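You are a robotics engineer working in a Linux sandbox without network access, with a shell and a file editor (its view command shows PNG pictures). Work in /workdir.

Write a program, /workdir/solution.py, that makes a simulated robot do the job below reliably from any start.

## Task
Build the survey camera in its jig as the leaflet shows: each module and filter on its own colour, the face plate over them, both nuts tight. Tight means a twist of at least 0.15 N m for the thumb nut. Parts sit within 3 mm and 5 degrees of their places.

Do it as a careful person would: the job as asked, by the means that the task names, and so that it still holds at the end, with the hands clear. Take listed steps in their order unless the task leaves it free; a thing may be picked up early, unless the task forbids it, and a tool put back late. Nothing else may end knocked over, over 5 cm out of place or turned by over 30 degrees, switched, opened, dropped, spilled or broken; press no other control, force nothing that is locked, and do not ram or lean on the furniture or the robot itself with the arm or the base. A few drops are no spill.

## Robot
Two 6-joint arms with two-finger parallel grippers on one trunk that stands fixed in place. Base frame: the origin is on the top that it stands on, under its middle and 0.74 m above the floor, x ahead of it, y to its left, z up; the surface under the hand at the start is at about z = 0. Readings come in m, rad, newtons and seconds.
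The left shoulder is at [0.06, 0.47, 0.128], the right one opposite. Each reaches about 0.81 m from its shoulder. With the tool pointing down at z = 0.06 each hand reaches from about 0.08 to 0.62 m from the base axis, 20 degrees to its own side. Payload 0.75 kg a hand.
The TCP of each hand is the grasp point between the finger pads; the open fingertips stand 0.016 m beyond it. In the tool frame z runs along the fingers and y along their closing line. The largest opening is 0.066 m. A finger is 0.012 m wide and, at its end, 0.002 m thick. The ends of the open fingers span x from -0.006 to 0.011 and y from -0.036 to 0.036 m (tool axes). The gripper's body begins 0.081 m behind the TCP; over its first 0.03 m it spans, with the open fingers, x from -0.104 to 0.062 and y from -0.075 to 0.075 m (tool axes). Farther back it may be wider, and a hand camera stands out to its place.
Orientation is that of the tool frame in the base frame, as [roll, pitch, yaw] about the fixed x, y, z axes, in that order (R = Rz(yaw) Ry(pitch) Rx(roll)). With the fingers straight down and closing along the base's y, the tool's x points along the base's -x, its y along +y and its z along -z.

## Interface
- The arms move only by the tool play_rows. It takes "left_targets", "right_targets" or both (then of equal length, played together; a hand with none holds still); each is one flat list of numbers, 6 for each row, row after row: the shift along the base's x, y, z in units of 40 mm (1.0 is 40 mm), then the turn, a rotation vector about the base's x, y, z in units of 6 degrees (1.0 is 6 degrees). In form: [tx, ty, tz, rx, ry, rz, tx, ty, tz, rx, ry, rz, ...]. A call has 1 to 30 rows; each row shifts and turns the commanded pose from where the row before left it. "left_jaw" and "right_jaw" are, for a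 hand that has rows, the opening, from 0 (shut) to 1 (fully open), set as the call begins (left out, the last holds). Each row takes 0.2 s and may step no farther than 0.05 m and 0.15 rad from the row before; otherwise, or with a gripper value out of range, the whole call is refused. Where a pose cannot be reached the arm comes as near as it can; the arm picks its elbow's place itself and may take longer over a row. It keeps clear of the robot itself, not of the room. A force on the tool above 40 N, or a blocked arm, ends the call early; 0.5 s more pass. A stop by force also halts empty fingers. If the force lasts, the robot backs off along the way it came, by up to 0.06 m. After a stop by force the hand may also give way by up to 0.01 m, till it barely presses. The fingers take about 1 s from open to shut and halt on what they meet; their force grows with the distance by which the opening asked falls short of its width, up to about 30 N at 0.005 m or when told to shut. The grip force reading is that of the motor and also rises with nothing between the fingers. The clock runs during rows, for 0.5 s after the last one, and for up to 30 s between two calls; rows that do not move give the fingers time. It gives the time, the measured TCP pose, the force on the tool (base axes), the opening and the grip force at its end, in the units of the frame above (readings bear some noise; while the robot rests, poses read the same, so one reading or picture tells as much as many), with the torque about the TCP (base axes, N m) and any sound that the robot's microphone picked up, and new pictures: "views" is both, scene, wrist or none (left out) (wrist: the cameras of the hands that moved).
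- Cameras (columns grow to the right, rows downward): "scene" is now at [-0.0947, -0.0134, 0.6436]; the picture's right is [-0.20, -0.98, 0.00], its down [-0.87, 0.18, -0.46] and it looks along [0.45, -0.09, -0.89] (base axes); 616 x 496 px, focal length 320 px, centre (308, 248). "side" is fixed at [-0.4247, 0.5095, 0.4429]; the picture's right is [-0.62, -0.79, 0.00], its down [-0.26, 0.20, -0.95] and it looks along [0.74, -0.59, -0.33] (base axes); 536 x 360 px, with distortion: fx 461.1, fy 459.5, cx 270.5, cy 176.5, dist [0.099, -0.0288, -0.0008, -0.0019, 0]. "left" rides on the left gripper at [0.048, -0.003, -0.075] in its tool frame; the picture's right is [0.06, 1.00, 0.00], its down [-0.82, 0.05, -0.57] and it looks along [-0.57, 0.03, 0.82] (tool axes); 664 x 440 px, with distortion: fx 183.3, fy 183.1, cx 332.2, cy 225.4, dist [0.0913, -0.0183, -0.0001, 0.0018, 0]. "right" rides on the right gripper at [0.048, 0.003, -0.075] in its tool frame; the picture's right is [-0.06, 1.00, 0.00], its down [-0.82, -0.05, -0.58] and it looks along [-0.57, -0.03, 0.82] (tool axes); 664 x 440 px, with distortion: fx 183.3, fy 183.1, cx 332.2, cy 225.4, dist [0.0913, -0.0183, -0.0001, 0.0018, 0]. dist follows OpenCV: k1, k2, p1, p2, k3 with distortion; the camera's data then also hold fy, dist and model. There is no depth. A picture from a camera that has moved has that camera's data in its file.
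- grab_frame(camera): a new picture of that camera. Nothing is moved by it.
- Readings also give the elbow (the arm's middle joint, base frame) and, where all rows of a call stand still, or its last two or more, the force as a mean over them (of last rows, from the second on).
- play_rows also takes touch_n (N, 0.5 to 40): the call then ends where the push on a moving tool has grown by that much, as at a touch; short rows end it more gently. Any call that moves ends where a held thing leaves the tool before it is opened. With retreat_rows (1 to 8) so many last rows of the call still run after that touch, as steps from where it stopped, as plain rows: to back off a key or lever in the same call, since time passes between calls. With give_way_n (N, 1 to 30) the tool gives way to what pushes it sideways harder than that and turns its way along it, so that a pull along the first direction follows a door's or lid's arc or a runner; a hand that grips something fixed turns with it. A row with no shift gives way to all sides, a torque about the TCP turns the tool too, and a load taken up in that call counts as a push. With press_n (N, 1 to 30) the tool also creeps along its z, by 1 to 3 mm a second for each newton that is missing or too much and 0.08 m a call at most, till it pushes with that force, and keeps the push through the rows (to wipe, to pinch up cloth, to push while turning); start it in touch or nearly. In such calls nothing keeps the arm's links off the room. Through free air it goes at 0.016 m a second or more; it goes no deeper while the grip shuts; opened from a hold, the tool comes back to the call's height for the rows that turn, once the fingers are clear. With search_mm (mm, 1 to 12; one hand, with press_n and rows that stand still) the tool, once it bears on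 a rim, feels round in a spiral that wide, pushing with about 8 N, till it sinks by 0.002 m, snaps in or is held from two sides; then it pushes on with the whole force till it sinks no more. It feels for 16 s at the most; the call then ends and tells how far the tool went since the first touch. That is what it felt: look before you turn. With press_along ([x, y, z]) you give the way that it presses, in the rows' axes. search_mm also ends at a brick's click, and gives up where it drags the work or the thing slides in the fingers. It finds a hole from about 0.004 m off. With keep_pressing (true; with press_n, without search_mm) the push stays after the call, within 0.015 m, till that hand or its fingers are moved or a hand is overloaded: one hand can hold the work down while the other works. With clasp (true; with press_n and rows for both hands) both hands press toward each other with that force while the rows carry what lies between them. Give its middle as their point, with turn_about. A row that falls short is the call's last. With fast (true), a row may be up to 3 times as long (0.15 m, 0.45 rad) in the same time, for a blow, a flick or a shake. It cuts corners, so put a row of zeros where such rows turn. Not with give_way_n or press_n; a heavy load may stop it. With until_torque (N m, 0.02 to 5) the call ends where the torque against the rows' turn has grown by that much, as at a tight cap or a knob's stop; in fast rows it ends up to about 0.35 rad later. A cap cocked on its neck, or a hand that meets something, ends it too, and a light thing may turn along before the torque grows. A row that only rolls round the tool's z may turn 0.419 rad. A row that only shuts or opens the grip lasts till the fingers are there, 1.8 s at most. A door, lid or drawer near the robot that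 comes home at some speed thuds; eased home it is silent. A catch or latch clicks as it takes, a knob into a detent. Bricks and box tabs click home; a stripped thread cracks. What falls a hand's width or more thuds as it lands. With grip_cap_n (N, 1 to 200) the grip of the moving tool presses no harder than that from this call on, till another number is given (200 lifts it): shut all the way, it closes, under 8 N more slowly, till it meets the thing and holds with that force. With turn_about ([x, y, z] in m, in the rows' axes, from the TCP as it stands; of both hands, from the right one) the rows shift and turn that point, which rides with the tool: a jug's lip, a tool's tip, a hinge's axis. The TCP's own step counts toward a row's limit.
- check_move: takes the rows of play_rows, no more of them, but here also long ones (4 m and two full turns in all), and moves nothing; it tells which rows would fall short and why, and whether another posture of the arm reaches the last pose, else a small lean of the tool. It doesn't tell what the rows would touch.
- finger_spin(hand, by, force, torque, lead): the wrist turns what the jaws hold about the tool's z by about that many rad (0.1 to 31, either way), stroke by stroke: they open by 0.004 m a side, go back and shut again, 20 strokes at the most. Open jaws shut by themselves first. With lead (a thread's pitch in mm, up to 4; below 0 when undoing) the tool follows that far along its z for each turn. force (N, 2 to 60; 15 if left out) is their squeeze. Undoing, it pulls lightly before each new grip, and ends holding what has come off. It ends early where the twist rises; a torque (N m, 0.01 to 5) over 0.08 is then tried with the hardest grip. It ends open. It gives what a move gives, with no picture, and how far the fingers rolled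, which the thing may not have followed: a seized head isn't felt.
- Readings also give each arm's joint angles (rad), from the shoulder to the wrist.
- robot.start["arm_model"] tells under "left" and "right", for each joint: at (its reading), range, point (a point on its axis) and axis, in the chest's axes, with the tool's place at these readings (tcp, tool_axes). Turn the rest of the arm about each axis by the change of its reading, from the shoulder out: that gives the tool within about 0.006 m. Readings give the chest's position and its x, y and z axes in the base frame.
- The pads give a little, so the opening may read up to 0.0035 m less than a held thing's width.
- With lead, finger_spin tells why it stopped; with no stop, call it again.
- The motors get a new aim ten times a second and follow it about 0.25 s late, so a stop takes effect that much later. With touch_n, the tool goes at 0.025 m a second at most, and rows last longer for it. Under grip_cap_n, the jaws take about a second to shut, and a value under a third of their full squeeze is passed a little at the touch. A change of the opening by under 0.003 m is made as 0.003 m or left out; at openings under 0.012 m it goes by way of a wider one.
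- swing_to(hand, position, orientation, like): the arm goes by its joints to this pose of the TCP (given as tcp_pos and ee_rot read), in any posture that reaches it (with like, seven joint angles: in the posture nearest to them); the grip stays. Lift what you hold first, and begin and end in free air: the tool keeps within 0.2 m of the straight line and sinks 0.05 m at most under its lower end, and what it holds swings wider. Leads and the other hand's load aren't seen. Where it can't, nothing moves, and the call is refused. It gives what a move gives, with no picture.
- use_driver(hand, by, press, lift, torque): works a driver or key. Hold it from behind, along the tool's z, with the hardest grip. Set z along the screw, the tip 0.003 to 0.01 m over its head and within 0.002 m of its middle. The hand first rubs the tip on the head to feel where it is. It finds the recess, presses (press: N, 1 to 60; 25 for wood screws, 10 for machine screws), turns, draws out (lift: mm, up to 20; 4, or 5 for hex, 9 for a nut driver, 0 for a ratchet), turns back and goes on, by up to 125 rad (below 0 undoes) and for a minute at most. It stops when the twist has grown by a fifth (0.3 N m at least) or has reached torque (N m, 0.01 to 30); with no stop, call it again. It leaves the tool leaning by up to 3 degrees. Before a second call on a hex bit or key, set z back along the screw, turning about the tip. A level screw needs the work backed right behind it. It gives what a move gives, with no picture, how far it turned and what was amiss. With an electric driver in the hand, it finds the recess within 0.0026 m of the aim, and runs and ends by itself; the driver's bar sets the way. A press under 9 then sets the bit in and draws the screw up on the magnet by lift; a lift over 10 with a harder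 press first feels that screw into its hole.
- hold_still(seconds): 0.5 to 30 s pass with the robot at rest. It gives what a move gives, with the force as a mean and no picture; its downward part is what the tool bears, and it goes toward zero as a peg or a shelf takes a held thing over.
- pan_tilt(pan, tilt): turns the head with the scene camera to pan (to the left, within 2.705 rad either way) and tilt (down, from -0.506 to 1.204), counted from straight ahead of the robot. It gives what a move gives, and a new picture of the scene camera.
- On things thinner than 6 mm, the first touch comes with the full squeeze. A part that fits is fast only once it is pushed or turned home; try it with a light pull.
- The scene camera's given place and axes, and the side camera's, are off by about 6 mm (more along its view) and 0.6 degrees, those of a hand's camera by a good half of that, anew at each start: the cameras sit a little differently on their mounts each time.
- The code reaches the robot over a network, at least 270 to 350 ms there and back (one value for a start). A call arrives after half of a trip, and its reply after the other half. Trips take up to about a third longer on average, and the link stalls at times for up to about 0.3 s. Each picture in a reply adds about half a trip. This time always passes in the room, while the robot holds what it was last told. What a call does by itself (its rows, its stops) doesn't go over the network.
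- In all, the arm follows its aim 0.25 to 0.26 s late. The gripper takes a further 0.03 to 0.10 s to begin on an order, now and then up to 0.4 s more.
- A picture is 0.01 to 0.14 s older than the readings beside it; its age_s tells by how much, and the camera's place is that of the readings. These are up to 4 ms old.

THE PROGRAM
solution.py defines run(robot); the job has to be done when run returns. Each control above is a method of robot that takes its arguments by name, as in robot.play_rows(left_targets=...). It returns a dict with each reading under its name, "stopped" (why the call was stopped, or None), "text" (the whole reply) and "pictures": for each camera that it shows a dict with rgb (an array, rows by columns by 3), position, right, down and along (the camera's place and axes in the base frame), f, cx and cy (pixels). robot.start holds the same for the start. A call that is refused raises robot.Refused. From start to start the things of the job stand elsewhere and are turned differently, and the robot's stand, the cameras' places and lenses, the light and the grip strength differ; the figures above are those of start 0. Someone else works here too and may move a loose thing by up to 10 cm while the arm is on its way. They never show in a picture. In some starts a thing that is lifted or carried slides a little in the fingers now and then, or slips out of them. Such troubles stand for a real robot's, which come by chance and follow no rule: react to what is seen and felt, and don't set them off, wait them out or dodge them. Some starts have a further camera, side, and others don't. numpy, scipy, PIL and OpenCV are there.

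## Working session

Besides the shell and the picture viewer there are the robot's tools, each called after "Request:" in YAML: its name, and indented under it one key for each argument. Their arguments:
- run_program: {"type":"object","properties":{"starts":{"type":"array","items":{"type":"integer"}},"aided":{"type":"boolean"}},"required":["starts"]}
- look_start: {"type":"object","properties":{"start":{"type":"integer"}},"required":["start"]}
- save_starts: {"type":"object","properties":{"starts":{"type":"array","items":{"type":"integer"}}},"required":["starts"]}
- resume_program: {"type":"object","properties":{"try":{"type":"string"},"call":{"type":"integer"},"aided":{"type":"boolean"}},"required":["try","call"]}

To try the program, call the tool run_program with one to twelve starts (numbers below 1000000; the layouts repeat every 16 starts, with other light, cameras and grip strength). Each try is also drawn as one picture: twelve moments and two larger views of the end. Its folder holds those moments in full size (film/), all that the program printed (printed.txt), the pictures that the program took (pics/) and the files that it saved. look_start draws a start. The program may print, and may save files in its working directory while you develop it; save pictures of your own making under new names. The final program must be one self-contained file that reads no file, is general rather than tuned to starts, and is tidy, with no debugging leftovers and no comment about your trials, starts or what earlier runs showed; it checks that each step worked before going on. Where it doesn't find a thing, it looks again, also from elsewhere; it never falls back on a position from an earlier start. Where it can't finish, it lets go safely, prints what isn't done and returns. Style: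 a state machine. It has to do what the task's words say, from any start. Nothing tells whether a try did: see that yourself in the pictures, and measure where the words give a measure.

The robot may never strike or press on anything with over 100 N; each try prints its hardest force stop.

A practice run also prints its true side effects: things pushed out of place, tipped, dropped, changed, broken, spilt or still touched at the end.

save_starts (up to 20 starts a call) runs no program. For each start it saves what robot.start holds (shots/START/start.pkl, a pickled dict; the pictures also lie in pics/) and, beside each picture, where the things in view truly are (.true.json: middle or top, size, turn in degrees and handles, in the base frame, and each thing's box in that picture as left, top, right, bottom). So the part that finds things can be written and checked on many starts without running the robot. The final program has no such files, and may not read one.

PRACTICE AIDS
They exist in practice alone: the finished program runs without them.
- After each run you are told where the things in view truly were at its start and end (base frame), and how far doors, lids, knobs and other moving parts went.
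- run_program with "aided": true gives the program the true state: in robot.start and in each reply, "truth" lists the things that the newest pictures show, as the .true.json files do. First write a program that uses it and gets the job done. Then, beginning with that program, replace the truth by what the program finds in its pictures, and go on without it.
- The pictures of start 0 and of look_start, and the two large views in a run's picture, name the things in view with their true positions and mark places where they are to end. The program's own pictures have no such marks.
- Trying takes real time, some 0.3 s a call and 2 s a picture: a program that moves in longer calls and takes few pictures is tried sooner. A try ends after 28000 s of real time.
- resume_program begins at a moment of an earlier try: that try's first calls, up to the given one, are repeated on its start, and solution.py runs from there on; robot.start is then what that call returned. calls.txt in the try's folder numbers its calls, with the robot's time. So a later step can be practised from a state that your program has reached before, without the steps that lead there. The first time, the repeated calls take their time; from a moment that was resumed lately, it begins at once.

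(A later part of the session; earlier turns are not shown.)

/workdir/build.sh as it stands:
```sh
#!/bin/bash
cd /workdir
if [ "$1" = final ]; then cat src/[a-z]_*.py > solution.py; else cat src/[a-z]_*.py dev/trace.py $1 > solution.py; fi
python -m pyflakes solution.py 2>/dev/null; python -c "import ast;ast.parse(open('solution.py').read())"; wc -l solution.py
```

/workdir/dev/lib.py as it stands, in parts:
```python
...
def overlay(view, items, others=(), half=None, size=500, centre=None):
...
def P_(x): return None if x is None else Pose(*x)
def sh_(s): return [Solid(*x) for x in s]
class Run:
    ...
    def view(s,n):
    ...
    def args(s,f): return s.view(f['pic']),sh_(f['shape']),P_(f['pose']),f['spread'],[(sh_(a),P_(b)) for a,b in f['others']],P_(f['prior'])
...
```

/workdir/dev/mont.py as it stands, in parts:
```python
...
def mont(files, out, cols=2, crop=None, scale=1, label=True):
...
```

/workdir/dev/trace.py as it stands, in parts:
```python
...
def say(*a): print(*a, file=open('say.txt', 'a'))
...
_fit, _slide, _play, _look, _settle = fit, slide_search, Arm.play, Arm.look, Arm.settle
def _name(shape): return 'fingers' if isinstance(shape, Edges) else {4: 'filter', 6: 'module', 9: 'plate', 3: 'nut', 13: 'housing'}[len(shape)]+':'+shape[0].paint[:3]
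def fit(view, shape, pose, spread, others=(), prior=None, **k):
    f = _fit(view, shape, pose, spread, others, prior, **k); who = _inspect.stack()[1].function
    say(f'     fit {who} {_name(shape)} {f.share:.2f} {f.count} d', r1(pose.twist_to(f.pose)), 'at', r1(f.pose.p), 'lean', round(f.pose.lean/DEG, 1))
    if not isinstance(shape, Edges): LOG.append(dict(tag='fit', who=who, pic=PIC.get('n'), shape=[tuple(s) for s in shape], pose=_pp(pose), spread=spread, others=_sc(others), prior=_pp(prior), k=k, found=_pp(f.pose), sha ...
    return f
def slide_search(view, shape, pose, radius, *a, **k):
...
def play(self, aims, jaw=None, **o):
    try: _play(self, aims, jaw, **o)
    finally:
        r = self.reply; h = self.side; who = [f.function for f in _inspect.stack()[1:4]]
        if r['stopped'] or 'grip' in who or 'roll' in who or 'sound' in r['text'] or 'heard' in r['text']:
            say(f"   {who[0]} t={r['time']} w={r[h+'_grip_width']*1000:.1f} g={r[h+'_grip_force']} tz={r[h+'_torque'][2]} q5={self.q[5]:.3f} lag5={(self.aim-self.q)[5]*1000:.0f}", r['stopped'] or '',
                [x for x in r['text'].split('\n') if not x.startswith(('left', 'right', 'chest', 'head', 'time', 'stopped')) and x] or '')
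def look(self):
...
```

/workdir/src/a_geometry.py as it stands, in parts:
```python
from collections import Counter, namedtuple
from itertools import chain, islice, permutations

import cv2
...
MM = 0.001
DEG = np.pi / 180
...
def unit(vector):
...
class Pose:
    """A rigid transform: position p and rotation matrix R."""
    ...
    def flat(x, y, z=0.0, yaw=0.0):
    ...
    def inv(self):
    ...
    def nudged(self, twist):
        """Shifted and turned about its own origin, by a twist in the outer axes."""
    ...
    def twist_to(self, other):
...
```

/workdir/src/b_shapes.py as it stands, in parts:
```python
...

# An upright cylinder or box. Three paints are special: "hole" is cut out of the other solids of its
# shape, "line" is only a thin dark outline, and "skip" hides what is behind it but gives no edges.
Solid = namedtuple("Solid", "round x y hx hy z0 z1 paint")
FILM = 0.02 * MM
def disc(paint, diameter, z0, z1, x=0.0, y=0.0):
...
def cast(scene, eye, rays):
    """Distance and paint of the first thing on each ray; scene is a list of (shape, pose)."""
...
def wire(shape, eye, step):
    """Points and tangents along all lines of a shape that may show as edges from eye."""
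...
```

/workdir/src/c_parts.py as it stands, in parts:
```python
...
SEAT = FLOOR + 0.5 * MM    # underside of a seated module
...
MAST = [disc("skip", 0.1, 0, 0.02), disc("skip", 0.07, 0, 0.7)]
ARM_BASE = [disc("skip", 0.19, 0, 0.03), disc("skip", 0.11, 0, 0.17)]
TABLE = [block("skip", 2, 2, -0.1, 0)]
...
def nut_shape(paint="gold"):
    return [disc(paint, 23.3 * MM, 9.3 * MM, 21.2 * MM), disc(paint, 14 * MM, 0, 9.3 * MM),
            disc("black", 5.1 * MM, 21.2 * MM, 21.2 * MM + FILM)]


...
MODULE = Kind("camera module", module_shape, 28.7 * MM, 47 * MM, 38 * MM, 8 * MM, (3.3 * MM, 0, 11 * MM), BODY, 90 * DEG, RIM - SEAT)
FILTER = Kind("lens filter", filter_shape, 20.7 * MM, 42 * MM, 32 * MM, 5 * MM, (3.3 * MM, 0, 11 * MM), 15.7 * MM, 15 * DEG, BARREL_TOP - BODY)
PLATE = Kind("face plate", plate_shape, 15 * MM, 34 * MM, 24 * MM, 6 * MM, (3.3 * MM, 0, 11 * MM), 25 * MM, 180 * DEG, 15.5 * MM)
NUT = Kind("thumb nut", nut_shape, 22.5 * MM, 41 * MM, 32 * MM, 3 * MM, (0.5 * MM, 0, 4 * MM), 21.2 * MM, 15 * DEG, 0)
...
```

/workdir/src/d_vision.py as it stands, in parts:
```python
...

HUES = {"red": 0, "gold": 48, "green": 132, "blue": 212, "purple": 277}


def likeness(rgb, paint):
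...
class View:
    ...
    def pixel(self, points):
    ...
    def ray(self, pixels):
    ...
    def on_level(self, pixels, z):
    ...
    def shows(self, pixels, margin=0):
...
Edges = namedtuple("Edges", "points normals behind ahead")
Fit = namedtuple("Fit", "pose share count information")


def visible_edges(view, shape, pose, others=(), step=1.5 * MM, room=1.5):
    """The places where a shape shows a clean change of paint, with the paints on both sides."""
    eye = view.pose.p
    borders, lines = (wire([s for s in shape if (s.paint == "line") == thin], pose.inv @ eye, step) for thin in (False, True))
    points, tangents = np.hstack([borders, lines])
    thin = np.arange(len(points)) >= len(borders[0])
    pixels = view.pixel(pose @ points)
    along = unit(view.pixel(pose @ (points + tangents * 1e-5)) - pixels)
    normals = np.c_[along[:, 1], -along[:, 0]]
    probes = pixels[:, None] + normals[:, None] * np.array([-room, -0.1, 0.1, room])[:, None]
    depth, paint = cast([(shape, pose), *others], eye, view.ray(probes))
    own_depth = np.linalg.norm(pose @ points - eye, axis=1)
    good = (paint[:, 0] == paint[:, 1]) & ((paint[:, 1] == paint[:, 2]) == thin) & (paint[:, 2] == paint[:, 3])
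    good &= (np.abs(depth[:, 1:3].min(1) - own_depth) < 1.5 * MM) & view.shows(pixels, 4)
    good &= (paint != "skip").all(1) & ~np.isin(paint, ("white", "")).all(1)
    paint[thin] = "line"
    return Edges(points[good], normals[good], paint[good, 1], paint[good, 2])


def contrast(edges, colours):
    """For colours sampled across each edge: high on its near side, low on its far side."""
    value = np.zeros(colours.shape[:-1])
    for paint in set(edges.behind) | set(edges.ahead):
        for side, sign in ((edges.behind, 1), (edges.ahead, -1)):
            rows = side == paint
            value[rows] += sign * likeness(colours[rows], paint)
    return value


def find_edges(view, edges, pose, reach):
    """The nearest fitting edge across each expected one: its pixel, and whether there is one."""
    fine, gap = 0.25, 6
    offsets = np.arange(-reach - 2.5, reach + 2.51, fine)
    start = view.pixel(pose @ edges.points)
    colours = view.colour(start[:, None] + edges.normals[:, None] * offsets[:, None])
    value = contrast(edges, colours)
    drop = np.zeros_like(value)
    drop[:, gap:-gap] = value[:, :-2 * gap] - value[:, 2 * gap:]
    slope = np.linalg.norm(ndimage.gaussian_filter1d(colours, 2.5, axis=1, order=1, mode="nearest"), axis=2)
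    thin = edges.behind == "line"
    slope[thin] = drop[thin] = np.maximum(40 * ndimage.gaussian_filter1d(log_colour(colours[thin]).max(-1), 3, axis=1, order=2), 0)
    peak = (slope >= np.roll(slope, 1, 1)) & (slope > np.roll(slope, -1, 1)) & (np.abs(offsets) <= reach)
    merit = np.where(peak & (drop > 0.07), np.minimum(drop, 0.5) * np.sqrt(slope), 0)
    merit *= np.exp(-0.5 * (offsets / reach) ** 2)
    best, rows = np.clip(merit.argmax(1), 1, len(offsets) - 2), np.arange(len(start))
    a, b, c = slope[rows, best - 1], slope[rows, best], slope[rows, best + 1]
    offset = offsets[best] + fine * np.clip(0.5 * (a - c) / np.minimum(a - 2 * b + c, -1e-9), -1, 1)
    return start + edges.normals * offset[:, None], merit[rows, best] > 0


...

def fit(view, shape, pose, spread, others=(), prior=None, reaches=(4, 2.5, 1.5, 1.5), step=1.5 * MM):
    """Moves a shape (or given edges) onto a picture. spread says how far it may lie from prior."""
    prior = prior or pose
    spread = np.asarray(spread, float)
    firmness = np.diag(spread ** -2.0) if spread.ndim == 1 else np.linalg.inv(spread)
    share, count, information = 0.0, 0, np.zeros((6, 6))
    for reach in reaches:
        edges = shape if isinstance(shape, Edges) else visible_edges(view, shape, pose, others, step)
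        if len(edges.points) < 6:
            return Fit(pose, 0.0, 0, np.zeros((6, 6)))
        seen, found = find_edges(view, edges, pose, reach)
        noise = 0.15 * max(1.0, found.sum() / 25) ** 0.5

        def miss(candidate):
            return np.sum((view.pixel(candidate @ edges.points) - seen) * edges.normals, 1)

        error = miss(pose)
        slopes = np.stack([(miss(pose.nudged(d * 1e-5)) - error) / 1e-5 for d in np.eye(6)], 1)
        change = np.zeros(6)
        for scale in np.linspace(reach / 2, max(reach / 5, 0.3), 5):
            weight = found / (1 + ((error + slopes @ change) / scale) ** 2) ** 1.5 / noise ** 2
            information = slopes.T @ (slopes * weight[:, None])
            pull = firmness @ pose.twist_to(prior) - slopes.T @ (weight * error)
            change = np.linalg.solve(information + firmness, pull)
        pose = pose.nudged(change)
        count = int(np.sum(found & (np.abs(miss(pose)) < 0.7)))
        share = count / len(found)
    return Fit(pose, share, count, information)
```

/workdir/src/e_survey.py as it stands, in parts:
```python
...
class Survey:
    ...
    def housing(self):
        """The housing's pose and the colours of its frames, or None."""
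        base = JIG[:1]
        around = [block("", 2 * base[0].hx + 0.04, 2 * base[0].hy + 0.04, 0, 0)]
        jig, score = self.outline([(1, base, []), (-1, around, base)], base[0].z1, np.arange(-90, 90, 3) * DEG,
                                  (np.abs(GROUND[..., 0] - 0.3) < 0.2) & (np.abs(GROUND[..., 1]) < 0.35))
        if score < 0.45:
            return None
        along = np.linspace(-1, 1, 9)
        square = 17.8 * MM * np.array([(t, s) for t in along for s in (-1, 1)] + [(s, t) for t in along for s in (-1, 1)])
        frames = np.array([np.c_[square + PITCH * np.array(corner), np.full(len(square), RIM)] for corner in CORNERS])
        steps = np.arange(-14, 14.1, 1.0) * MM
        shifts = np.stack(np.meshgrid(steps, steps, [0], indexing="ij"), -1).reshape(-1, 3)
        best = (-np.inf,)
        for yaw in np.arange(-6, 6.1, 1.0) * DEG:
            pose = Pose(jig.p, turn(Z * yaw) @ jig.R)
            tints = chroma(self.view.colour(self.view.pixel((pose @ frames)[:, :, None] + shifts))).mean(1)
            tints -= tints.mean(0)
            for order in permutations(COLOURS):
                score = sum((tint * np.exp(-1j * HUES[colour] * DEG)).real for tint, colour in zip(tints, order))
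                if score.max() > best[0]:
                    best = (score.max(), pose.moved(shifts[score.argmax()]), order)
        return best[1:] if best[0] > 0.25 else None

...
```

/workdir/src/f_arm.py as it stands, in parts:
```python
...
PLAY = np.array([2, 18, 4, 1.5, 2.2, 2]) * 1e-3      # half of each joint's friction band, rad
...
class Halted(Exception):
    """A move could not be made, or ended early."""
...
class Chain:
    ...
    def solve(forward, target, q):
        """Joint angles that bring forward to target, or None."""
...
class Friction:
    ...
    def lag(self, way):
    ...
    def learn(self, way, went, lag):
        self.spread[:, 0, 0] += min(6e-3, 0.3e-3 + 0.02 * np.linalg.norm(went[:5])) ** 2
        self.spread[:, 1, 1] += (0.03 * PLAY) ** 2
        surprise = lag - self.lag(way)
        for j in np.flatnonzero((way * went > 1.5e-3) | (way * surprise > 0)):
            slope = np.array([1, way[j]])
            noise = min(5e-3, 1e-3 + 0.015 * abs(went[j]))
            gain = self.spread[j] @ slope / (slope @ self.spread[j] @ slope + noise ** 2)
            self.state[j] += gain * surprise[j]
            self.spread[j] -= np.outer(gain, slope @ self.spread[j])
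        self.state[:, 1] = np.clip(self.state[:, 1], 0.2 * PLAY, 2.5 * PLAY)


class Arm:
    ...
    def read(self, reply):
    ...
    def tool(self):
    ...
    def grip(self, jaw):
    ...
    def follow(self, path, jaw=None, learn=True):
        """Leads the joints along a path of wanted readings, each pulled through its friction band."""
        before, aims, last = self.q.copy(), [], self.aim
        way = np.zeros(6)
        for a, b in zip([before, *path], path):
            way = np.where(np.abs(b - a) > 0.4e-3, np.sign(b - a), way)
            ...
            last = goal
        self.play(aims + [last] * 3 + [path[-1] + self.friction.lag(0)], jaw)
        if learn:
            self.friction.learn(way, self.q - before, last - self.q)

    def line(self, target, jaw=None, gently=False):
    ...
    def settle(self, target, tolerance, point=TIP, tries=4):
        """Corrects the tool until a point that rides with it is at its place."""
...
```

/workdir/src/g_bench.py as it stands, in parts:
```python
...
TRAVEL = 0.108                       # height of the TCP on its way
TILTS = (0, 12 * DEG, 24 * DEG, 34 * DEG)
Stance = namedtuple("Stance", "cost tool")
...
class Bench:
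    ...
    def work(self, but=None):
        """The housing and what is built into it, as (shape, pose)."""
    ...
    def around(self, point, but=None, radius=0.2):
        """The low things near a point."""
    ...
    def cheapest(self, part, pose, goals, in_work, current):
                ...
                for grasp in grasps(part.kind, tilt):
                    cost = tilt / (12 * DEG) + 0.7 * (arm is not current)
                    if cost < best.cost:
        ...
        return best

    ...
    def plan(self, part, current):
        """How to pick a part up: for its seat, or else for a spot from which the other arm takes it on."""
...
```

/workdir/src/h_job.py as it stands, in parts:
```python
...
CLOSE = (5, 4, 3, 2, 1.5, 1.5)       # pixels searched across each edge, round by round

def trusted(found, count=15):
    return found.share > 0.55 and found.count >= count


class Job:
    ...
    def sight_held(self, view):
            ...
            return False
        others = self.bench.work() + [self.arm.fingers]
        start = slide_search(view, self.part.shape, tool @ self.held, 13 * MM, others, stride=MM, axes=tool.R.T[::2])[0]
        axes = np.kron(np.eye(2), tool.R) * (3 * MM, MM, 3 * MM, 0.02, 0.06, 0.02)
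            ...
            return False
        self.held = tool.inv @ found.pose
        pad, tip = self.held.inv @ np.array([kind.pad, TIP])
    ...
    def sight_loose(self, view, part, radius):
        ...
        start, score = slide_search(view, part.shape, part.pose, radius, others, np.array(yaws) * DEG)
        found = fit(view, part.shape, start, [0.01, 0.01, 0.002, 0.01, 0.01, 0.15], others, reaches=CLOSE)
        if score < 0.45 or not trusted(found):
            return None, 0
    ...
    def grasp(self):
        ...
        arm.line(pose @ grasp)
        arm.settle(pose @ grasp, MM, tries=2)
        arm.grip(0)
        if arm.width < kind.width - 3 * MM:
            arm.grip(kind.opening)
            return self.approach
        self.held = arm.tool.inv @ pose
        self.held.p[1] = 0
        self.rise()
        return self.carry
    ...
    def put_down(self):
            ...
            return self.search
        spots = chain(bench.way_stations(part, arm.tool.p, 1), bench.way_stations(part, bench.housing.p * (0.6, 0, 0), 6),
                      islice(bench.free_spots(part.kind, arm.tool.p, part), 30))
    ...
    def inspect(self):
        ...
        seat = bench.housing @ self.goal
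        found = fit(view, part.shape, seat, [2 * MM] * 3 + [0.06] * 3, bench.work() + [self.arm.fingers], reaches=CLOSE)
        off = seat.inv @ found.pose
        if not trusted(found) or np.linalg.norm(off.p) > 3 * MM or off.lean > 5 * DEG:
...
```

View /workdir/view/a.png

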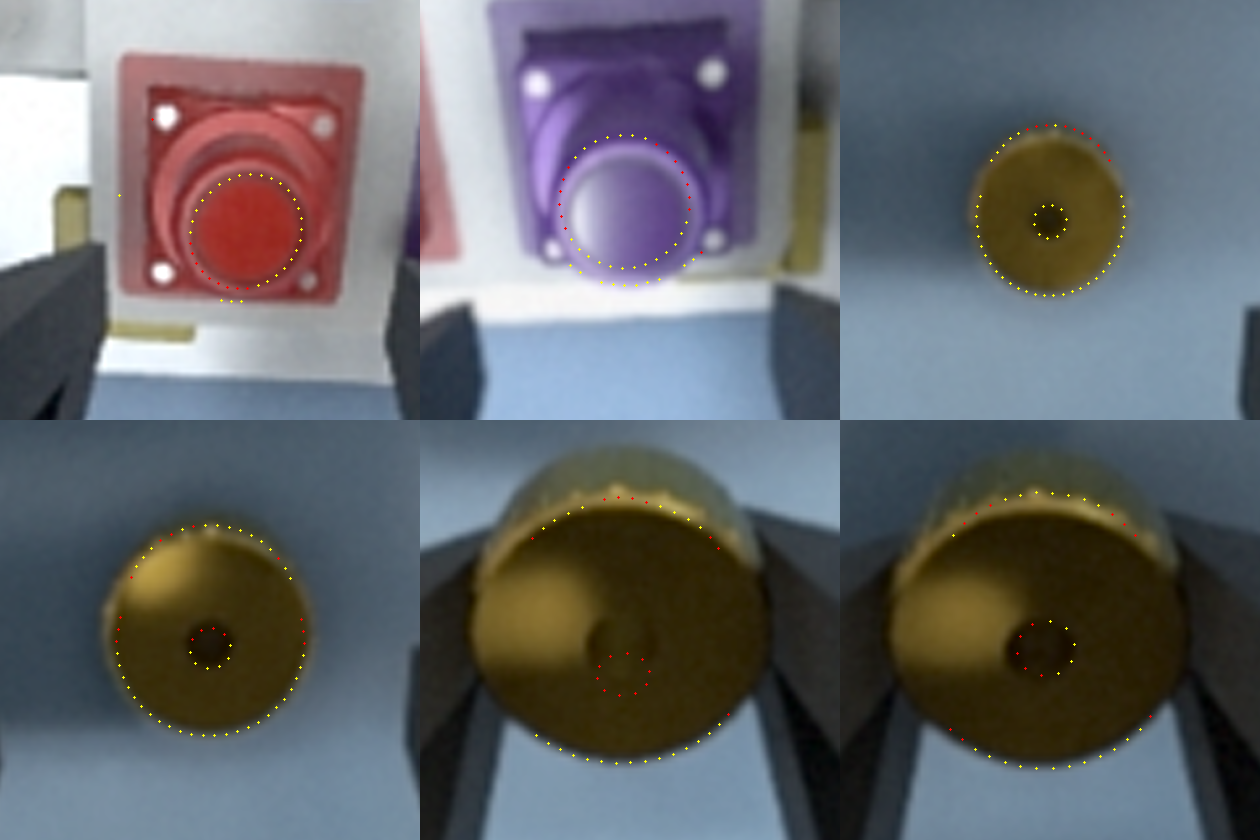

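```bash
cd /workdir && python - <<'EOF'
p='src/b_shapes.py'; s=open(p).read()
s=s.replace('''# An upright cylinder or box. Three paints are special: "hole" is cut out of the other solids of its
# shape, "line" is only a thin dark outline, and "skip" hides what is behind it but gives no edges.''','''# An upright cylinder or box. Three paints are special: "hole" is cut out of the other solids of its
# shape, "line" is only a thin dark outline, and "skip" hides things but has no edges of its own.''')
open(p,'w').write(s)
p='src/c_parts.py'; s=open(p).read()
s=s.replace('''    return [disc(paint, 23.3 * MM, 9.3 * MM, 21.2 * MM), disc(paint, 14 * MM, 0, 9.3 * MM),
            disc("black", 5.1 * MM, 21.2 * MM, 21.2 * MM + FILM)]''','''    """Only its top has a colour of its own; the sides mirror what is around."""
    return [disc(paint, 23.3 * MM, 20.7 * MM, 21.1 * MM), disc("skip", 23.2 * MM, 9.3 * MM, 20.7 * MM),
            disc("skip", 14 * MM, 0, 9.3 * MM), disc("black", 5.1 * MM, 21.1 * MM, 21.1 * MM + FILM)]''')
s=s.replace('ARM_BASE = [disc("skip", 0.19, 0, 0.03), disc("skip", 0.11, 0, 0.17)]','ARM_BASE = [disc("skip", 0.19, 0, 0.17)]')
open(p,'w').write(s)
p='src/d_vision.py'; s=open(p).read()
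s=s.replace('''    good &= (paint != "skip").all(1) & ~np.isin(paint, ("white", "")).all(1)
''','''    coloured, vague = np.isin(paint[:, 1:3], list(HUES)), paint[:, 1:3] == "skip"
    good &= np.where(vague.any(1), coloured.any(1) & (depth[:, 1:3][vague | ~vague.any(1)[:, None]].size > 0), True)
    good &= ~np.isin(paint, ("white", "")).all(1)
''')
open(p,'w').write(s)
EOF
python - <<'EOF'
p='/workdir/src/d_vision.py'; s=open(p).read()
i=s.index("def visible_edges"); j=s.index("def contrast")
s=s[:i]+'''def visible_edges(view, shape, pose, others=(), step=1.5 * MM, room=1.5):
    """The places where a shape shows a clean change of paint, with the paints on both sides."""
    eye = view.pose.p
    borders, lines = (wire([s for s in shape if s.paint != "skip" and (s.paint == "line") == thin], pose.inv @ eye, step)
                      for thin in (False, True))
    points, tangents = np.hstack([borders, lines])
    thin = np.arange(len(points)) >= len(borders[0])
    pixels = view.pixel(pose @ points)
    along = unit(view.pixel(pose @ (points + tangents * 1e-5)) - pixels)
    normals = np.c_[along[:, 1], -along[:, 0]]
    probes = pixels[:, None] + normals[:, None] * np.array([-room, -0.1, 0.1, room])[:, None]
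    depth, paint = cast([(shape, pose), *others], eye, view.ray(probes))
    own = np.abs(depth[:, 1:3] - np.linalg.norm(pose @ points - eye, axis=1)[:, None]) < 1.5 * MM
    nearest = own[np.arange(len(own)), depth[:, 1:3].argmin(1)]
    coloured = (own & np.isin(paint[:, 1:3], list(HUES))).any(1)
    good = (paint[:, 0] == paint[:, 1]) & ((paint[:, 1] == paint[:, 2]) == thin) & (paint[:, 2] == paint[:, 3])
    good &= nearest & view.shows(pixels, 4) & (coloured | (paint != "skip").all(1)) & ~np.isin(paint, NEUTRAL).all(1)
    paint[thin] = "line"
    return Edges(points[good], normals[good], paint[good, 1], paint[good, 2])


'''+s[j:]
s=s.replace('''HUES = {"red": 0, "gold": 48, "green": 132, "blue": 212, "purple": 277}
''','''HUES = {"red": 0, "gold": 48, "green": 132, "blue": 212, "purple": 277}
NEUTRAL = ("", "white", "skip")
''')
s=s.replace('''    slope = np.linalg.norm(ndimage.gaussian_filter1d(colours, 2.5, axis=1, order=1, mode="nearest"), axis=2)
''','''    change = ndimage.gaussian_filter1d(colours, 2.5, axis=1, order=1, mode="nearest")
    slope = np.linalg.norm(change, axis=2)
    for side, sign in ((edges.behind, -1), (edges.ahead, 1)):
        slope[side == "gold"] = np.maximum(sign * change[side == "gold"] @ (1, 0, -1), 0)
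''')
i=s.index("def fit(")
s=s[:i]+'''def fit(view, shape, pose, spread, others=(), prior=None, reaches=(4, 2.5, 1.5, 1.5), step=1.5 * MM):
    """Moves a shape (or given edges) onto a picture. spread says how far it may lie from prior.

    Blur lets painted areas seem a little larger or smaller than they are; that swell is a seventh unknown.
    """
    prior = prior or pose
    spread = np.asarray(spread, float)
    firmness = np.diag([0] * 6 + [SWELL ** -2])
    firmness[:6, :6] = np.diag(spread ** -2.0) if spread.ndim == 1 else np.linalg.inv(spread)
    swell = 0.0
    for reach in reaches:
        edges = shape if isinstance(shape, Edges) else visible_edges(view, shape, pose, others, step)
        if len(edges.points) < 6:
            return Fit(pose, 0.0, 0, np.zeros((6, 6)))
        seen, found = find_edges(view, edges, pose, reach)
        outward = np.isin(edges.ahead, NEUTRAL) * 1.0 - np.isin(edges.behind, NEUTRAL)
        noise = 0.15 * max(1.0, found.sum() / 25) ** 0.5

        def miss(candidate):
            return np.sum((view.pixel(candidate @ edges.points) - seen) * edges.normals, 1) + swell * outward

        error = miss(pose)
        slopes = np.stack([(miss(pose.nudged(d * 1e-5)) - error) / 1e-5 for d in np.eye(6)] + [outward], 1)
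        change = np.zeros(7)
        for scale in np.linspace(reach / 2, max(reach / 5, 0.3), 5):
            weight = found / (1 + ((error + slopes @ change) / scale) ** 2) ** 1.5 / noise ** 2
            information = slopes.T @ (slopes * weight[:, None])
            pull = firmness @ np.r_[pose.twist_to(prior), -swell] - slopes.T @ (weight * error)
            change = np.linalg.solve(information + firmness, pull)
        pose, swell = pose.nudged(change[:6]), swell + change[6]
    count = int(np.sum(found & (np.abs(miss(pose)) < 0.7)))
    cross = information[:6, 6]
    return Fit(pose, count / len(found), count, information[:6, :6] - np.outer(cross, cross) / (information[6, 6] + SWELL ** -2))
'''
s=s.replace('''Fit = namedtuple("Fit", "pose share count information")
''','''Fit = namedtuple("Fit", "pose share count information")
SWELL = 0.3                          # pixels
''')
open(p,'w').write(s)
EOF
cd dev && sed -i "s/{4: 'filter', 6: 'module', 9: 'plate', 3: 'nut', 13: 'housing'}\[len(shape)\]/({4: 'filter', 6: 'module', 9: 'plate', 13: 'housing'}[len(shape)] if shape[0].paint != 'gold' else 'nut')/" trace.py && cat >> lib.py <<'EOF'
def kind_of(shape): return NUT if shape[0][-1]=='gold' else {4:FILTER,6:MODULE,9:PLATE}.get(len(shape))
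def fresh(shape):
    k=kind_of(shape); return k.shape(shape[0][-1]) if k else sh_(shape)
EOF
cat > ev1.py <<'EOF'
from lib import *
import lib
for sw in (1e-3,.3):
  lib.SWELL=sw; print('SWELL',sw)
  for n in sys.argv[1:]:
    R=Run(n); out={}
    for f in R.fits:
        if f['who']!='sight_loose' or R.looks[f['pic']]['state']!='grasp': continue
        v,shape,pose,spread,others,prior=R.args(f); shape=fresh(f['shape']); k=kind_of(shape)
        p0=P_(f['found']); top=p0.p+Z*.015; g=v.on_level(v.pixel(top),.015)-Z*.015; p0=Pose.flat(*g,p0.yaw)
        g=fit(v,shape,p0,spread,others,reaches=CLOSE)
        out.setdefault(k.name[-6:],[]).append(f'{g.pose.p[2]*1000:.1f}({g.share:.2f})')
    print(n[-2:],' | '.join(k+' '+' '.join(v[:5]) for k,v in out.items()))
EOF
python ev1.py 021_start48 021_start49 021_start50 021_start52
```

```text
SWELL 0.001
48 module 1.1(0.92) 1.1(0.77) 1.0(0.90) 0.3(0.85) | filter -2.3(0.79) 2.5(0.89) 1.5(0.96) 2.9(0.83) 4.1(0.73)
49 module 1.5(0.89) 1.7(0.80) 1.1(0.94) 2.1(0.91) | filter 0.0(0.81)
50 module 1.6(0.89) 1.6(0.92) 0.6(0.91) 0.7(0.87) | filter -0.1(0.96) 0.6(1.00) 0.4(0.99) -0.1(1.00) |  plate -1.5(0.97) | mb nut 2.6(0.95) 4.3(0.93) 3.1(0.95)
52 module 2.7(0.85) 1.6(0.85) 1.7(0.83) 1.3(0.82) | filter -0.3(0.95) 0.0(0.91) -1.3(0.87)
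SWELL 0.3
48 module 0.2(0.91) 0.5(0.77) 0.7(0.93) -1.0(0.89) | filter -2.0(0.79) -1.4(0.99) -0.8(0.94) -3.2(0.94) -5.1(0.88)
49 module 0.4(0.88) 0.6(0.82) 0.2(0.94) 1.6(0.88) | filter -4.3(0.88)
50 module 0.8(0.89) 1.5(0.93) -0.3(0.92) -0.0(0.88) | filter -0.9(0.96) -0.8(1.00) -0.4(0.99) -0.8(1.00) |  plate -1.5(0.97) | mb nut 1.3(0.97) 2.7(0.90) 2.4(0.95)
52 module 2.0(0.82) 0.9(0.84) 1.2(0.84) 1.1(0.81) | filter 0.2(0.95) -0.0(0.91) -0.1(0.90)
```

```bash
cd /workdir/dev && cat > t.py <<'EOF'
from lib import *
ims=[]
for n in ('021_start48','021_start49','021_start50','021_start52'):
    R=Run(n); F=[f for f in R.fits if kind_of(f['shape']) is FILTER]
    lo=[f for f in F if R.looks[f['pic']]['state']=='grasp']; he=[f for f in F if R.looks[f['pic']]['state']=='carry']; se=[f for f in F if R.looks[f['pic']]['state']=='seat']
    for f in (lo[0],he[0],he[-1] if len(he)>1 else se[0],se[-2]):
        v,shape,pose,spread,others,prior=R.args(f); g=fit(v,shape,P_(f['found']),spread,others,reaches=CLOSE)
        ims.append(overlay(v,[(shape,g.pose)],others,size=330))
mont(ims,'/workdir/view/a.png',4)
EOF
python t.py
```

```text
(no output)
```

View /workdir/view/a.png

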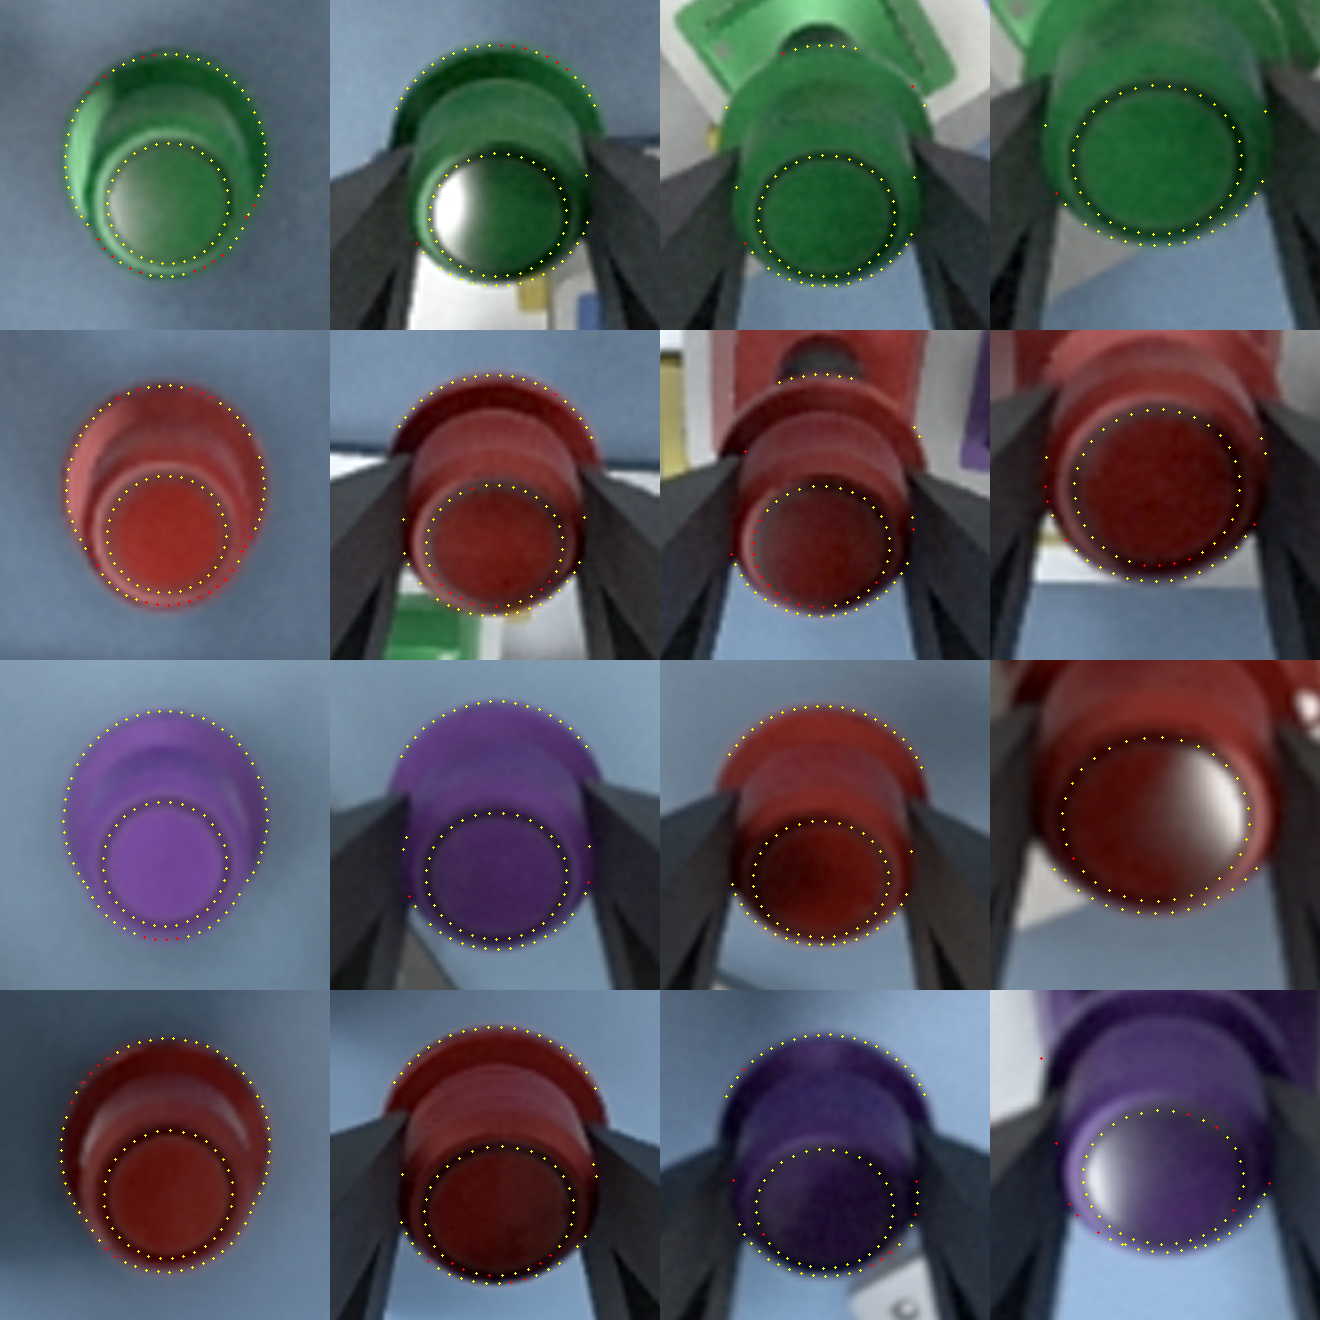

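```bash
cd /workdir && python - <<'EOF'
p='src/h_job.py'; s=open(p).read()
i=s.index("        others = self.bench.work() + [self.arm.fingers]\n        start = slide_search(view, self.part.shape, tool @ self.held"); j=s.index("        self.held = tool.inv @ found.pose")
s=s[:i]+'''        shape, before, others = self.part.shape, tool @ self.held, self.bench.work() + [self.arm.fingers]
        found = fit(view, shape, before, along(tool, FIRM_HOLD), others, reaches=(3, 2, 1.5, 1.5))
        if found.share < 0.75 or np.linalg.norm(found.pose.p - before.p) > 2 * MM:
            start = slide_search(view, shape, before, 13 * MM, others, stride=MM, axes=tool.R.T[::2])[0]
            slid = [fit(view, shape, pose, along(tool, LOOSE_HOLD), others, prior=before, reaches=CLOSE) for pose in (before, start)]
            found = max([found._replace(share=found.share + 0.05), *slid], key=lambda found: found.share * found.count ** 0.5)
        if not trusted(found):
            return False
'''+s[j:]
s=s.replace('''

def trusted(''','''FIRM_HOLD = (MM, 0.6 * MM, 1.2 * MM, 0.012, 0.02, 0.015)     # how far a held part may shift and turn, in the tool's axes
LOOSE_HOLD = (4 * MM, MM, 5 * MM, 0.02, 0.1, 0.02)


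def along(pose, spread):
    """The covariance of a spread that is given in the axes of a pose."""
    root = np.kron(np.eye(2), pose.R) * spread
    return root @ root.T


def trusted(''')
s=s.replace('''        found = fit(view, part.shape, start, [0.01, 0.01, 0.002, 0.01, 0.01, 0.15], others, reaches=CLOSE)
''','''        found = fit(view, part.shape, start, [0.01, 0.01, 0.0007, 0.01, 0.01, 0.15], others,
                    prior=Pose(start.p * (1, 1, 0), start.R), reaches=CLOSE)
''')
s=s.replace('''        found = fit(view, part.shape, seat, [2 * MM] * 3 + [0.06] * 3, bench.work() + [self.arm.fingers], reaches=CLOSE)
''','''        spread, reaches = ([MM] * 3 + [0.02] * 3, (2.5, 1.5, 1.5)) if part.kind is FILTER else ([2 * MM] * 3 + [0.06] * 3, CLOSE)
        found = fit(view, part.shape, seat, spread, bench.work() + [self.arm.fingers], reaches=reaches)
''')
s=s.replace('''        arm.settle(pose @ grasp, MM, tries=2)
        arm.grip(0)
        if arm.width < kind.width - 3 * MM:
            arm.grip(kind.opening)
            return self.approach
''','''        arm.settle(pose @ grasp, MM, tries=2)
        if np.linalg.norm(arm.tool.p - (pose @ grasp).p) < 3.5 * MM:
            arm.grip(0)
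        if not kind.width - 3 * MM < arm.width < kind.width + 9 * MM:
            self.bench.shunned.append(plan.tool)
            arm.grip(kind.opening)
            return self.approach
''')
s=s.replace("spots = chain(bench","spots = itertools.chain(bench").replace("islice(","itertools.islice(")
open(p,'w').write(s)
p='src/g_bench.py'; s=open(p).read()
s=s.replace("TILTS = (0, 12 * DEG, 24 * DEG, 34 * DEG)","TILTS = np.array([0, 12, -12, 24, -24, 34]) * DEG").replace("cost = tilt / (12 * DEG) +","cost = abs(tilt) / (12 * DEG) + 0.5 * (tilt < 0) +").replace("islice(","itertools.islice(")
open(p,'w').write(s)
p='src/a_geometry.py'; s=open(p).read()
s=s.replace("from collections import Counter, namedtuple\nfrom itertools import chain, islice, permutations\n","import itertools\nfrom collections import Counter, namedtuple\n")
open(p,'w').write(s)
p='src/e_survey.py'; s=open(p).read()
s=s.replace("in permutations(","in itertools.permutations(")
open(p,'w').write(s)
p='src/f_arm.py'; s=open(p).read()
s=s.replace('''        if learn:
            self.friction.learn(way, self.q - before, last - self.q)
''','''        if np.abs(self.q - path[-1]).max() > 0.07:
            self.aim = self.q + self.friction.lag(0)
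            raise Halted("the arm fell short")
        if learn:
            self.friction.learn(way, self.q - before, last - self.q)
''')
s=s.replace('''        self.state[:, 1] = np.clip(self.state[:, 1], 0.2 * PLAY, 2.5 * PLAY)
''','''        self.state = np.c_[np.clip(self.state[:, 0], -0.06, 0.06), np.clip(self.state[:, 1], 0.2 * PLAY, 2.5 * PLAY)]
''')
open(p,'w').write(s)
EOF
sed -i "s/if r\['stopped'\] or 'grip' in who or 'roll' in who or 'sound' in r\['text'\] or 'heard' in r\['text'\]:/if r['stopped'] or 'grip' in who or 'roll' in who or [x for x in r['text'].split('\\\\n') if x and not x.startswith(('left_', 'right_', 'left joints', 'right joints', 'chest', 'head', 'time'))]:/; s/if not x.startswith(('left', 'right', 'chest'/if not x.startswith(('left_', 'right_', 'left joints', 'right joints', 'chest'/" dev/trace.py; grep -n "left joints" dev/trace.py | cut -c1-120
cat > dev/summ.py <<'EOF'
import sys,glob,re
from collections import Counter
for pat in sys.argv[1:]:
  for d in sorted(glob.glob(f'/workdir/runs/{pat}*')):
    try: T=open(d+'/say.txt').read().split('\n')
    except: continue
    st=[l.split()[0] for l in T if l[:1].isupper() and l.split()[0].isupper()]
    ab=dict(BEGIN='',SURVEY='',CALIBRATE='cal ',CHOOSE=' |',APPROACH='a',GRASP='g',CARRY='c',SEAT='s',INSPECT='i',PUT_DOWN='P',SEARCH='?',RECOVER='!',START_THREAD='t',SCREW='w',TIGHTEN='T',FINISH=' DONE',GIVE_UP=' GAVE UP',STAND_UP='U')
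    t=re.findall(r't=([\d.]+)',' '.join(T))
    print(d.split('/')[-1],''.join(ab.get(s,s) for s in st),t[-1] if t else '','CRASH' if any('Traceback' in l for l in T) else '')
EOF
python dev/summ.py 021; cd dev; (OMP_NUM_THREADS=1 python pl.py 0 & OMP_NUM_THREADS=1 python pl.py 1; wait) | sort | grep -E "NONE|NOROUTE|^32|^42|^43|^44|relay"; cd ..; ./build.sh
```

```text
28:        if r['stopped'] or 'grip' in who or 'roll' in who or [x for x in r['text'].split('\n') if x and not x.startsw
30:                [x for x in r['text'].split('\n') if not x.startswith(('left_', 'right_', 'left joints', 'right joint
021_start48 cal  |agcsi |agcsi |a?agcsi |agcsi |agcsi |agagagaga?a?a?a?a!?!!!!!!!!!!! GAVE UP 532.9 
021_start49 cal  |agcsi |agcsi |agcsi |agcsi |agcssi? GAVE UP 409.5 
021_start50 cal  |agcsi |agcsi |agcsi |agcsi |agcsi |agcsi |agcsi |agcssi |agcsi |agcPagcPagcPa?a?a?a?a?a?a?a?a? GAVE UP 820.9 
021_start52 cal  |agcsi |agcsi |agcsi |agcsi |agcsi |agcsi |agcsi? GAVE UP 510.2 
32 [ 0.29 -0.08] mL0:1.6 mL24:2.6 mL12:1.4 mL12:2.1 fR0:0.5 fR0:0.7 fR24:2.5 fR0:0.0 pR0:-0.0 nR0:0.0 nL0:0.7 3s
34 [ 0.29 -0.08] mL0:1.6 mR12:1.7 mR0:-0.2 mL24:4.2 fL0:0.9 fR0:3.2 fR12:1.4 fR0:0.0 pR0:-0.2 nL0:0.7(relay inf) nL0:-0.2 4s
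35 [ 0.3  -0.07] mL12:2.4 mL24:2.5 mL12:1.4 mL24:1.8 fR0:0.5 fR0:-0.0 fR0:-0.2 fR0:0.1 pR0:0.0 nL0:0.8(relay inf) nL0:-0.0 3s
42 [0.28 0.06] mL0:0.7 mL0:-0.0 mL0:0.0 mL0:-0.0 fL12:1.7 fR0:1.6 fL0:0.4 fR0:0.7 pR12:1.3 nL0:0.6 nL0:3.2 3s
43 [0.25 0.02] mL0:1.2 mL0:-0.0 mL0:0.5 mL0:-0.1 fL0:0.1 fR0:0.6 fL0:1.8 fR0:0.7 pR0:0.1 nL0:1.1 nL0:2.5 3s
44 [0.29 0.01] mL0:0.7 mL0:0.3 mL0:-0.1 mL0:-0.1 fL0:-0.1 fR0:0.6 fR12:0.8 fR0:0.1 pR0:-0.2 nL0:0.7(relay inf) nL0:0.0 4s
46 [0.27 0.07] mL0:0.7 mR0:2.0 mL0:0.8 mL0:0.3 fL0:0.1 fR12:1.9 fR24:1.9 fR0:0.2 pR12:1.2 nL0:0.6 nL24:3.5(relay inf) 5s
1687 solution.py
```

```bash
cd /workdir && grep -n -B4 -A1 "^SEARCH" runs/021_start48/say.txt | head -12 | cut -c1-170; echo; awk '/^SEAT red lens/{c++} c>=1' runs/021_start49/say.txt | grep -v "slide\|sight_work" | head -32 | cut -c1-150; echo; awk '/^SEAT red lens/{c++} c>=1' runs/021_start50/say.txt | grep -v "slide\|sight_work" | head -18 | cut -c1-150
```

```text
121-APPROACH blue camera module left c82 t=194.9 cpu=13 
122-   look#26 c84 t=199.9 w=46.8 tool [325.9 175.7 112. ] truth [([357, 225, 20], 173.0, 0)]
123-     slide module:blu 0.13 [ 24.   18.    0.  349.1]
124-     fit sight_loose module:blu 0.09 16 d [ 0.7 -0.9  0.2  6.5 -5.  96.7] at [352.  191.9   0.2] lean 0.5
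125:SEARCH blue camera module left c84 t=199.9 cpu=13 
126-APPROACH blue camera module left c87 t=209.0 cpu=14 
--
276-APPROACH blue lens filter right c205 t=451.7 cpu=27 
277-   look#57 c208 t=457.1 w=41.8 tool [ 188.5 -356.4   53.8] truth [([164, -367, 9], 87.0, 0)]
278-     slide filter:blu 0.42 [0. 0. 0. 0.]
279-     fit sight_loose filter:blu 0.99 88 d [ 0.7  1.  -1.9  3.7  7.4  1.1] at [ 163.6 -375.5    2.6] lean 0.5
280:SEARCH blue lens filter right c208 t=457.1 cpu=27 

SEAT red lens filter left c130 t=302.9 cpu=19 
   look#41 c132 t=305.8 w=20.9 tool [256.3 150.2 102. ] truth [([262, 145, 92], 31.0, 1)]
     fit sight_held filter:red 0.82 45 d [  1.6   0.2   2.5   6.  -17.5   0.2] at [260.6 150.2  82.4] lean 0.9
     fit seat module:red 0.86 32 d [ 0.4 -0.6  0.1 -1.8  0.5  1.8] at [261.9 149.3  16.7] lean 0.1
   look#42 c136 t=313.4 w=20.9 tool [258.2 150.1  77.1] truth [([264, 145, 67], 31.0, 1)]
     fit sight_held filter:red 0.85 40 d [-1.  -0.2 -0.4 -4.2 45.6 -0.2] at [260.2 149.8  55.1] lean 2.6
     offset [-1.7  0.6 12.5] lean 2.7 held [ 2.2  0.1 22. ]
   look#43 c138 t=317.1 w=20.9 tool [258.9 148.9  80.6] truth [([265, 144, 70], 31.0, 2)]
     fit sight_held filter:red 0.87 41 d [  1.3   0.3   1.4  13.5 -12.4   0.3] at [262.2 148.9  59.1] lean 0.9
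     offset [ 0.4 -0.2 16.3] lean 0.9 held [ 2.5 -0.2 21.6]
   look#44 c140 t=321.7 w=20.9 tool [261.8 148.1  73.2] truth [([268, 143, 64], 30.0, 5)]
     fit sight_held filter:red 0.92 44 d [ -2.4   0.1  -0.4   6.2 118.3  -4.4] at [264.7 147.7  53.4] lean 5.8
     offset [ 3.  -1.3 10.9] lean 5.9 held [ 2.1 -0.3 19.9]
SEAT red lens filter left c140 t=321.7 cpu=21 
   look#45 c142 t=325.6 w=20.9 tool [256.6 149.3 100.1] truth [([263, 144, 91], 30.0, 1)]
     fit sight_held filter:red 0.96 47 d [  1.3  -0.    1.4  -1.8 -26.9   0.6] at [262.  149.   80.9] lean 1.5
     fit seat module:red 0.76 26 d [-0.2 -0.2 -0.1 -6.2  3.4 14.3] at [261.8 148.8  16.6] lean 0.4
   look#46 c145 t=331.4 w=20.9 tool [257.1 148.5  76.7] truth [([264, 143, 67], 30.0, 1)]
     fit sight_held filter:red 0.94 44 d [ 0.1 -0.1  1.3 -4.8 22.2 -0.5] at [261.3 148.1  56.7] lean 1.2
     offset [-0.4 -0.6 14.2] lean 1.2 held [ 1.8 -0.1 20.4]
   look#47 c147 t=335.9 w=20.9 tool [257.3 149.2  61.7] truth [([264, 144, 53], 30.0, 1)]
     fit sight_held filter:red 0.97 38 d [-0.3  0.3 -0.1 16.7 10.7 -0.4] at [261.6 149.2  41.6] lean 1.1
     offset [ 0.   0.6 -0.9] lean 1.1 held [ 1.5 -0.4 20.5]
   grip t=338.0 w=31.8 g=0.1 tz=-0.04 q5=-2.000 lag5=2  
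INSPECT red lens filter left c149 t=340.3 cpu=23 
   look#48 c150 t=341.3 w=31.8 tool [257.2 150.1 108.7] truth [([264, 144, 52], 30.0, 0)]
     fit inspect filter:red 0.71 29 d [  2.6   5.    5.8 248.7 -79.2   9.3] at [264.2 153.6  48.4] lean 14.9
SEARCH red lens filter left c150 t=341.3 cpu=23 
   look#49 c157 t=363.2 w=65.8 tool [258.3  50.6 164.5] truth [([264, 144, 52], 30.0, 0)]
   look#50 c159 t=369.0 w=65.8 tool [362.3 248.9 171.6] truth [([264, 144, 52], 30.0, 0)]
   look#51 c161 t=374.9 w=65.8 tool [120.8 200.8 173.5] truth [([264, 144, 52], 30.0, 0)]
   look#52 c163 t=381.7 w=65.8 tool [362.4 498.6 167.3] truth [([264, 144, 52], 30.0, 0)]

SEAT red lens filter left c202 t=455.6 cpu=31 
   look#64 c204 t=458.7 w=20.7 tool [258.3 -55.8  96.7] truth [([264, -53, 85], -12.0, 0)]
     fit sight_held filter:red 0.93 50 d [  3.   -2.    5.7 -21.   -6.7  -0.2] at [261.2 -57.8  75.1] lean 1.2
     fit seat module:red 1.00 35 d [ 1.7 -0.6  0.   0.4  1.5 -0.7] at [261.1 -58.4  16.5] lean 0.1
   look#65 c208 t=466.3 w=20.7 tool [257.9 -57.8  80.7] truth [([264, -55, 66], -14.0, 1)]
     fit sight_held filter:red 0.98 46 d [ 1.5 -0.6  3.1 22.9  2.6  0. ] at [260.5 -58.8  56.2] lean 1.1
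     offset [ 0.6  0.3 13.7] lean 1.1 held [ 3.   0.  24.5]
   look#66 c210 t=471.0 w=20.7 tool [258.5 -58.2  77.3] truth [([265, -56, 63], -14.0, 1)]
     fit sight_held filter:red 0.85 39 d [ 1.1 -0.8  3.8 14.5 34.2 -0.3] at [260.6 -59.9  52.6] lean 1.6
     offset [ 0.8  1.2 10.1] lean 1.7 held [ 2.3  0.2 24.7]
SEAT red lens filter left c210 t=471.0 cpu=33 
   look#67 c212 t=475.3 w=20.7 tool [259.1 -57.2 110.3] truth [([266, -55, 96], -13.0, 1)]
     fit sight_held filter:red 0.88 50 d [  2.2  -1.4   4.9 -21.7 -16.   -0.2] at [262.6 -59.6  86.6] lean 2.0
     fit seat module:red 1.00 34 d [ 0.1 -0.9  0.1  0.8 -0.4 10.7] at [260.6 -59.4  16.7] lean 0.0
   look#68 c215 t=481.2 w=20.7 tool [257.1 -57.3  82.3] truth [([263, -55, 68], -14.0, 1)]
     fit sight_held filter:red 0.94 44 d [ 0.8 -0.1  1.9 22.4 -1.5 -0.1] at [260.2 -58.6  58.3] lean 1.3
     offset [ 0.2 -0.9 15.7] lean 1.3 held [ 3.  0. 24.]
   look#69 c217 t=486.1 w=20.7 tool [258.3 -59.2  73.1] truth [([264, -57, 59], -14.0, 1)]
```

```bash
cd /workdir/dev && cat > ev2.py <<'EOF'
from lib import *
# right and wrong kind on the approach pictures
res={}
for n in sys.argv[1:]:
  for d in glob.glob(f'/workdir/runs/{n}*'):
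    R=Run(os.path.basename(d))
    for e in R.looks:
        if e['state']!='approach': continue
        F=[f for f in R.fits if f['pic']==e['n'] and f['who']=='sight_loose']
        if not F or F[0]['share']<.6: continue
        f=F[0]; v,shape,pose,spread,others,prior=R.args(f); k=kind_of(f['shape']); paint=f['shape'][0][-1]
        if k not in (MODULE,FILTER): continue
        for k2 in (MODULE,FILTER):
            sh=k2.shape(paint); p0=Pose(P_(f['found']).p*(1,1,0))
            st,sc=slide_search(v,sh,p0,.012,others,np.arange(-40,41,10)*DEG if k2 is MODULE else (0,))
            g=fit(v,sh,st,[.01,.01,.0007,.01,.01,.15],others,reaches=CLOSE)
            res.setdefault((k.name,k2.name),[]).append((sc,g.share))
for k,v in res.items(): v=np.array(v); print(k,len(v),'score',np.percentile(v[:,0],[0,10,50,90,100]).round(2),'share',np.percentile(v[:,1],[0,10,50,90,100]).round(2))
EOF
python ev2.py 021
```

```text
('camera module', 'camera module') 16 score [0.6  0.64 0.69 0.74 0.77] share [0.72 0.8  0.9  0.94 0.98]
('camera module', 'lens filter') 16 score [0.03 0.04 0.09 0.19 0.21] share [0.13 0.17 0.23 0.27 0.29]
('lens filter', 'camera module') 15 score [0.11 0.13 0.2  0.25 0.3 ] share [0.09 0.1  0.2  0.23 0.25]
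('lens filter', 'lens filter') 15 score [0.47 0.48 0.55 0.73 0.86] share [0.78 0.8  0.95 1.   1.  ]
```

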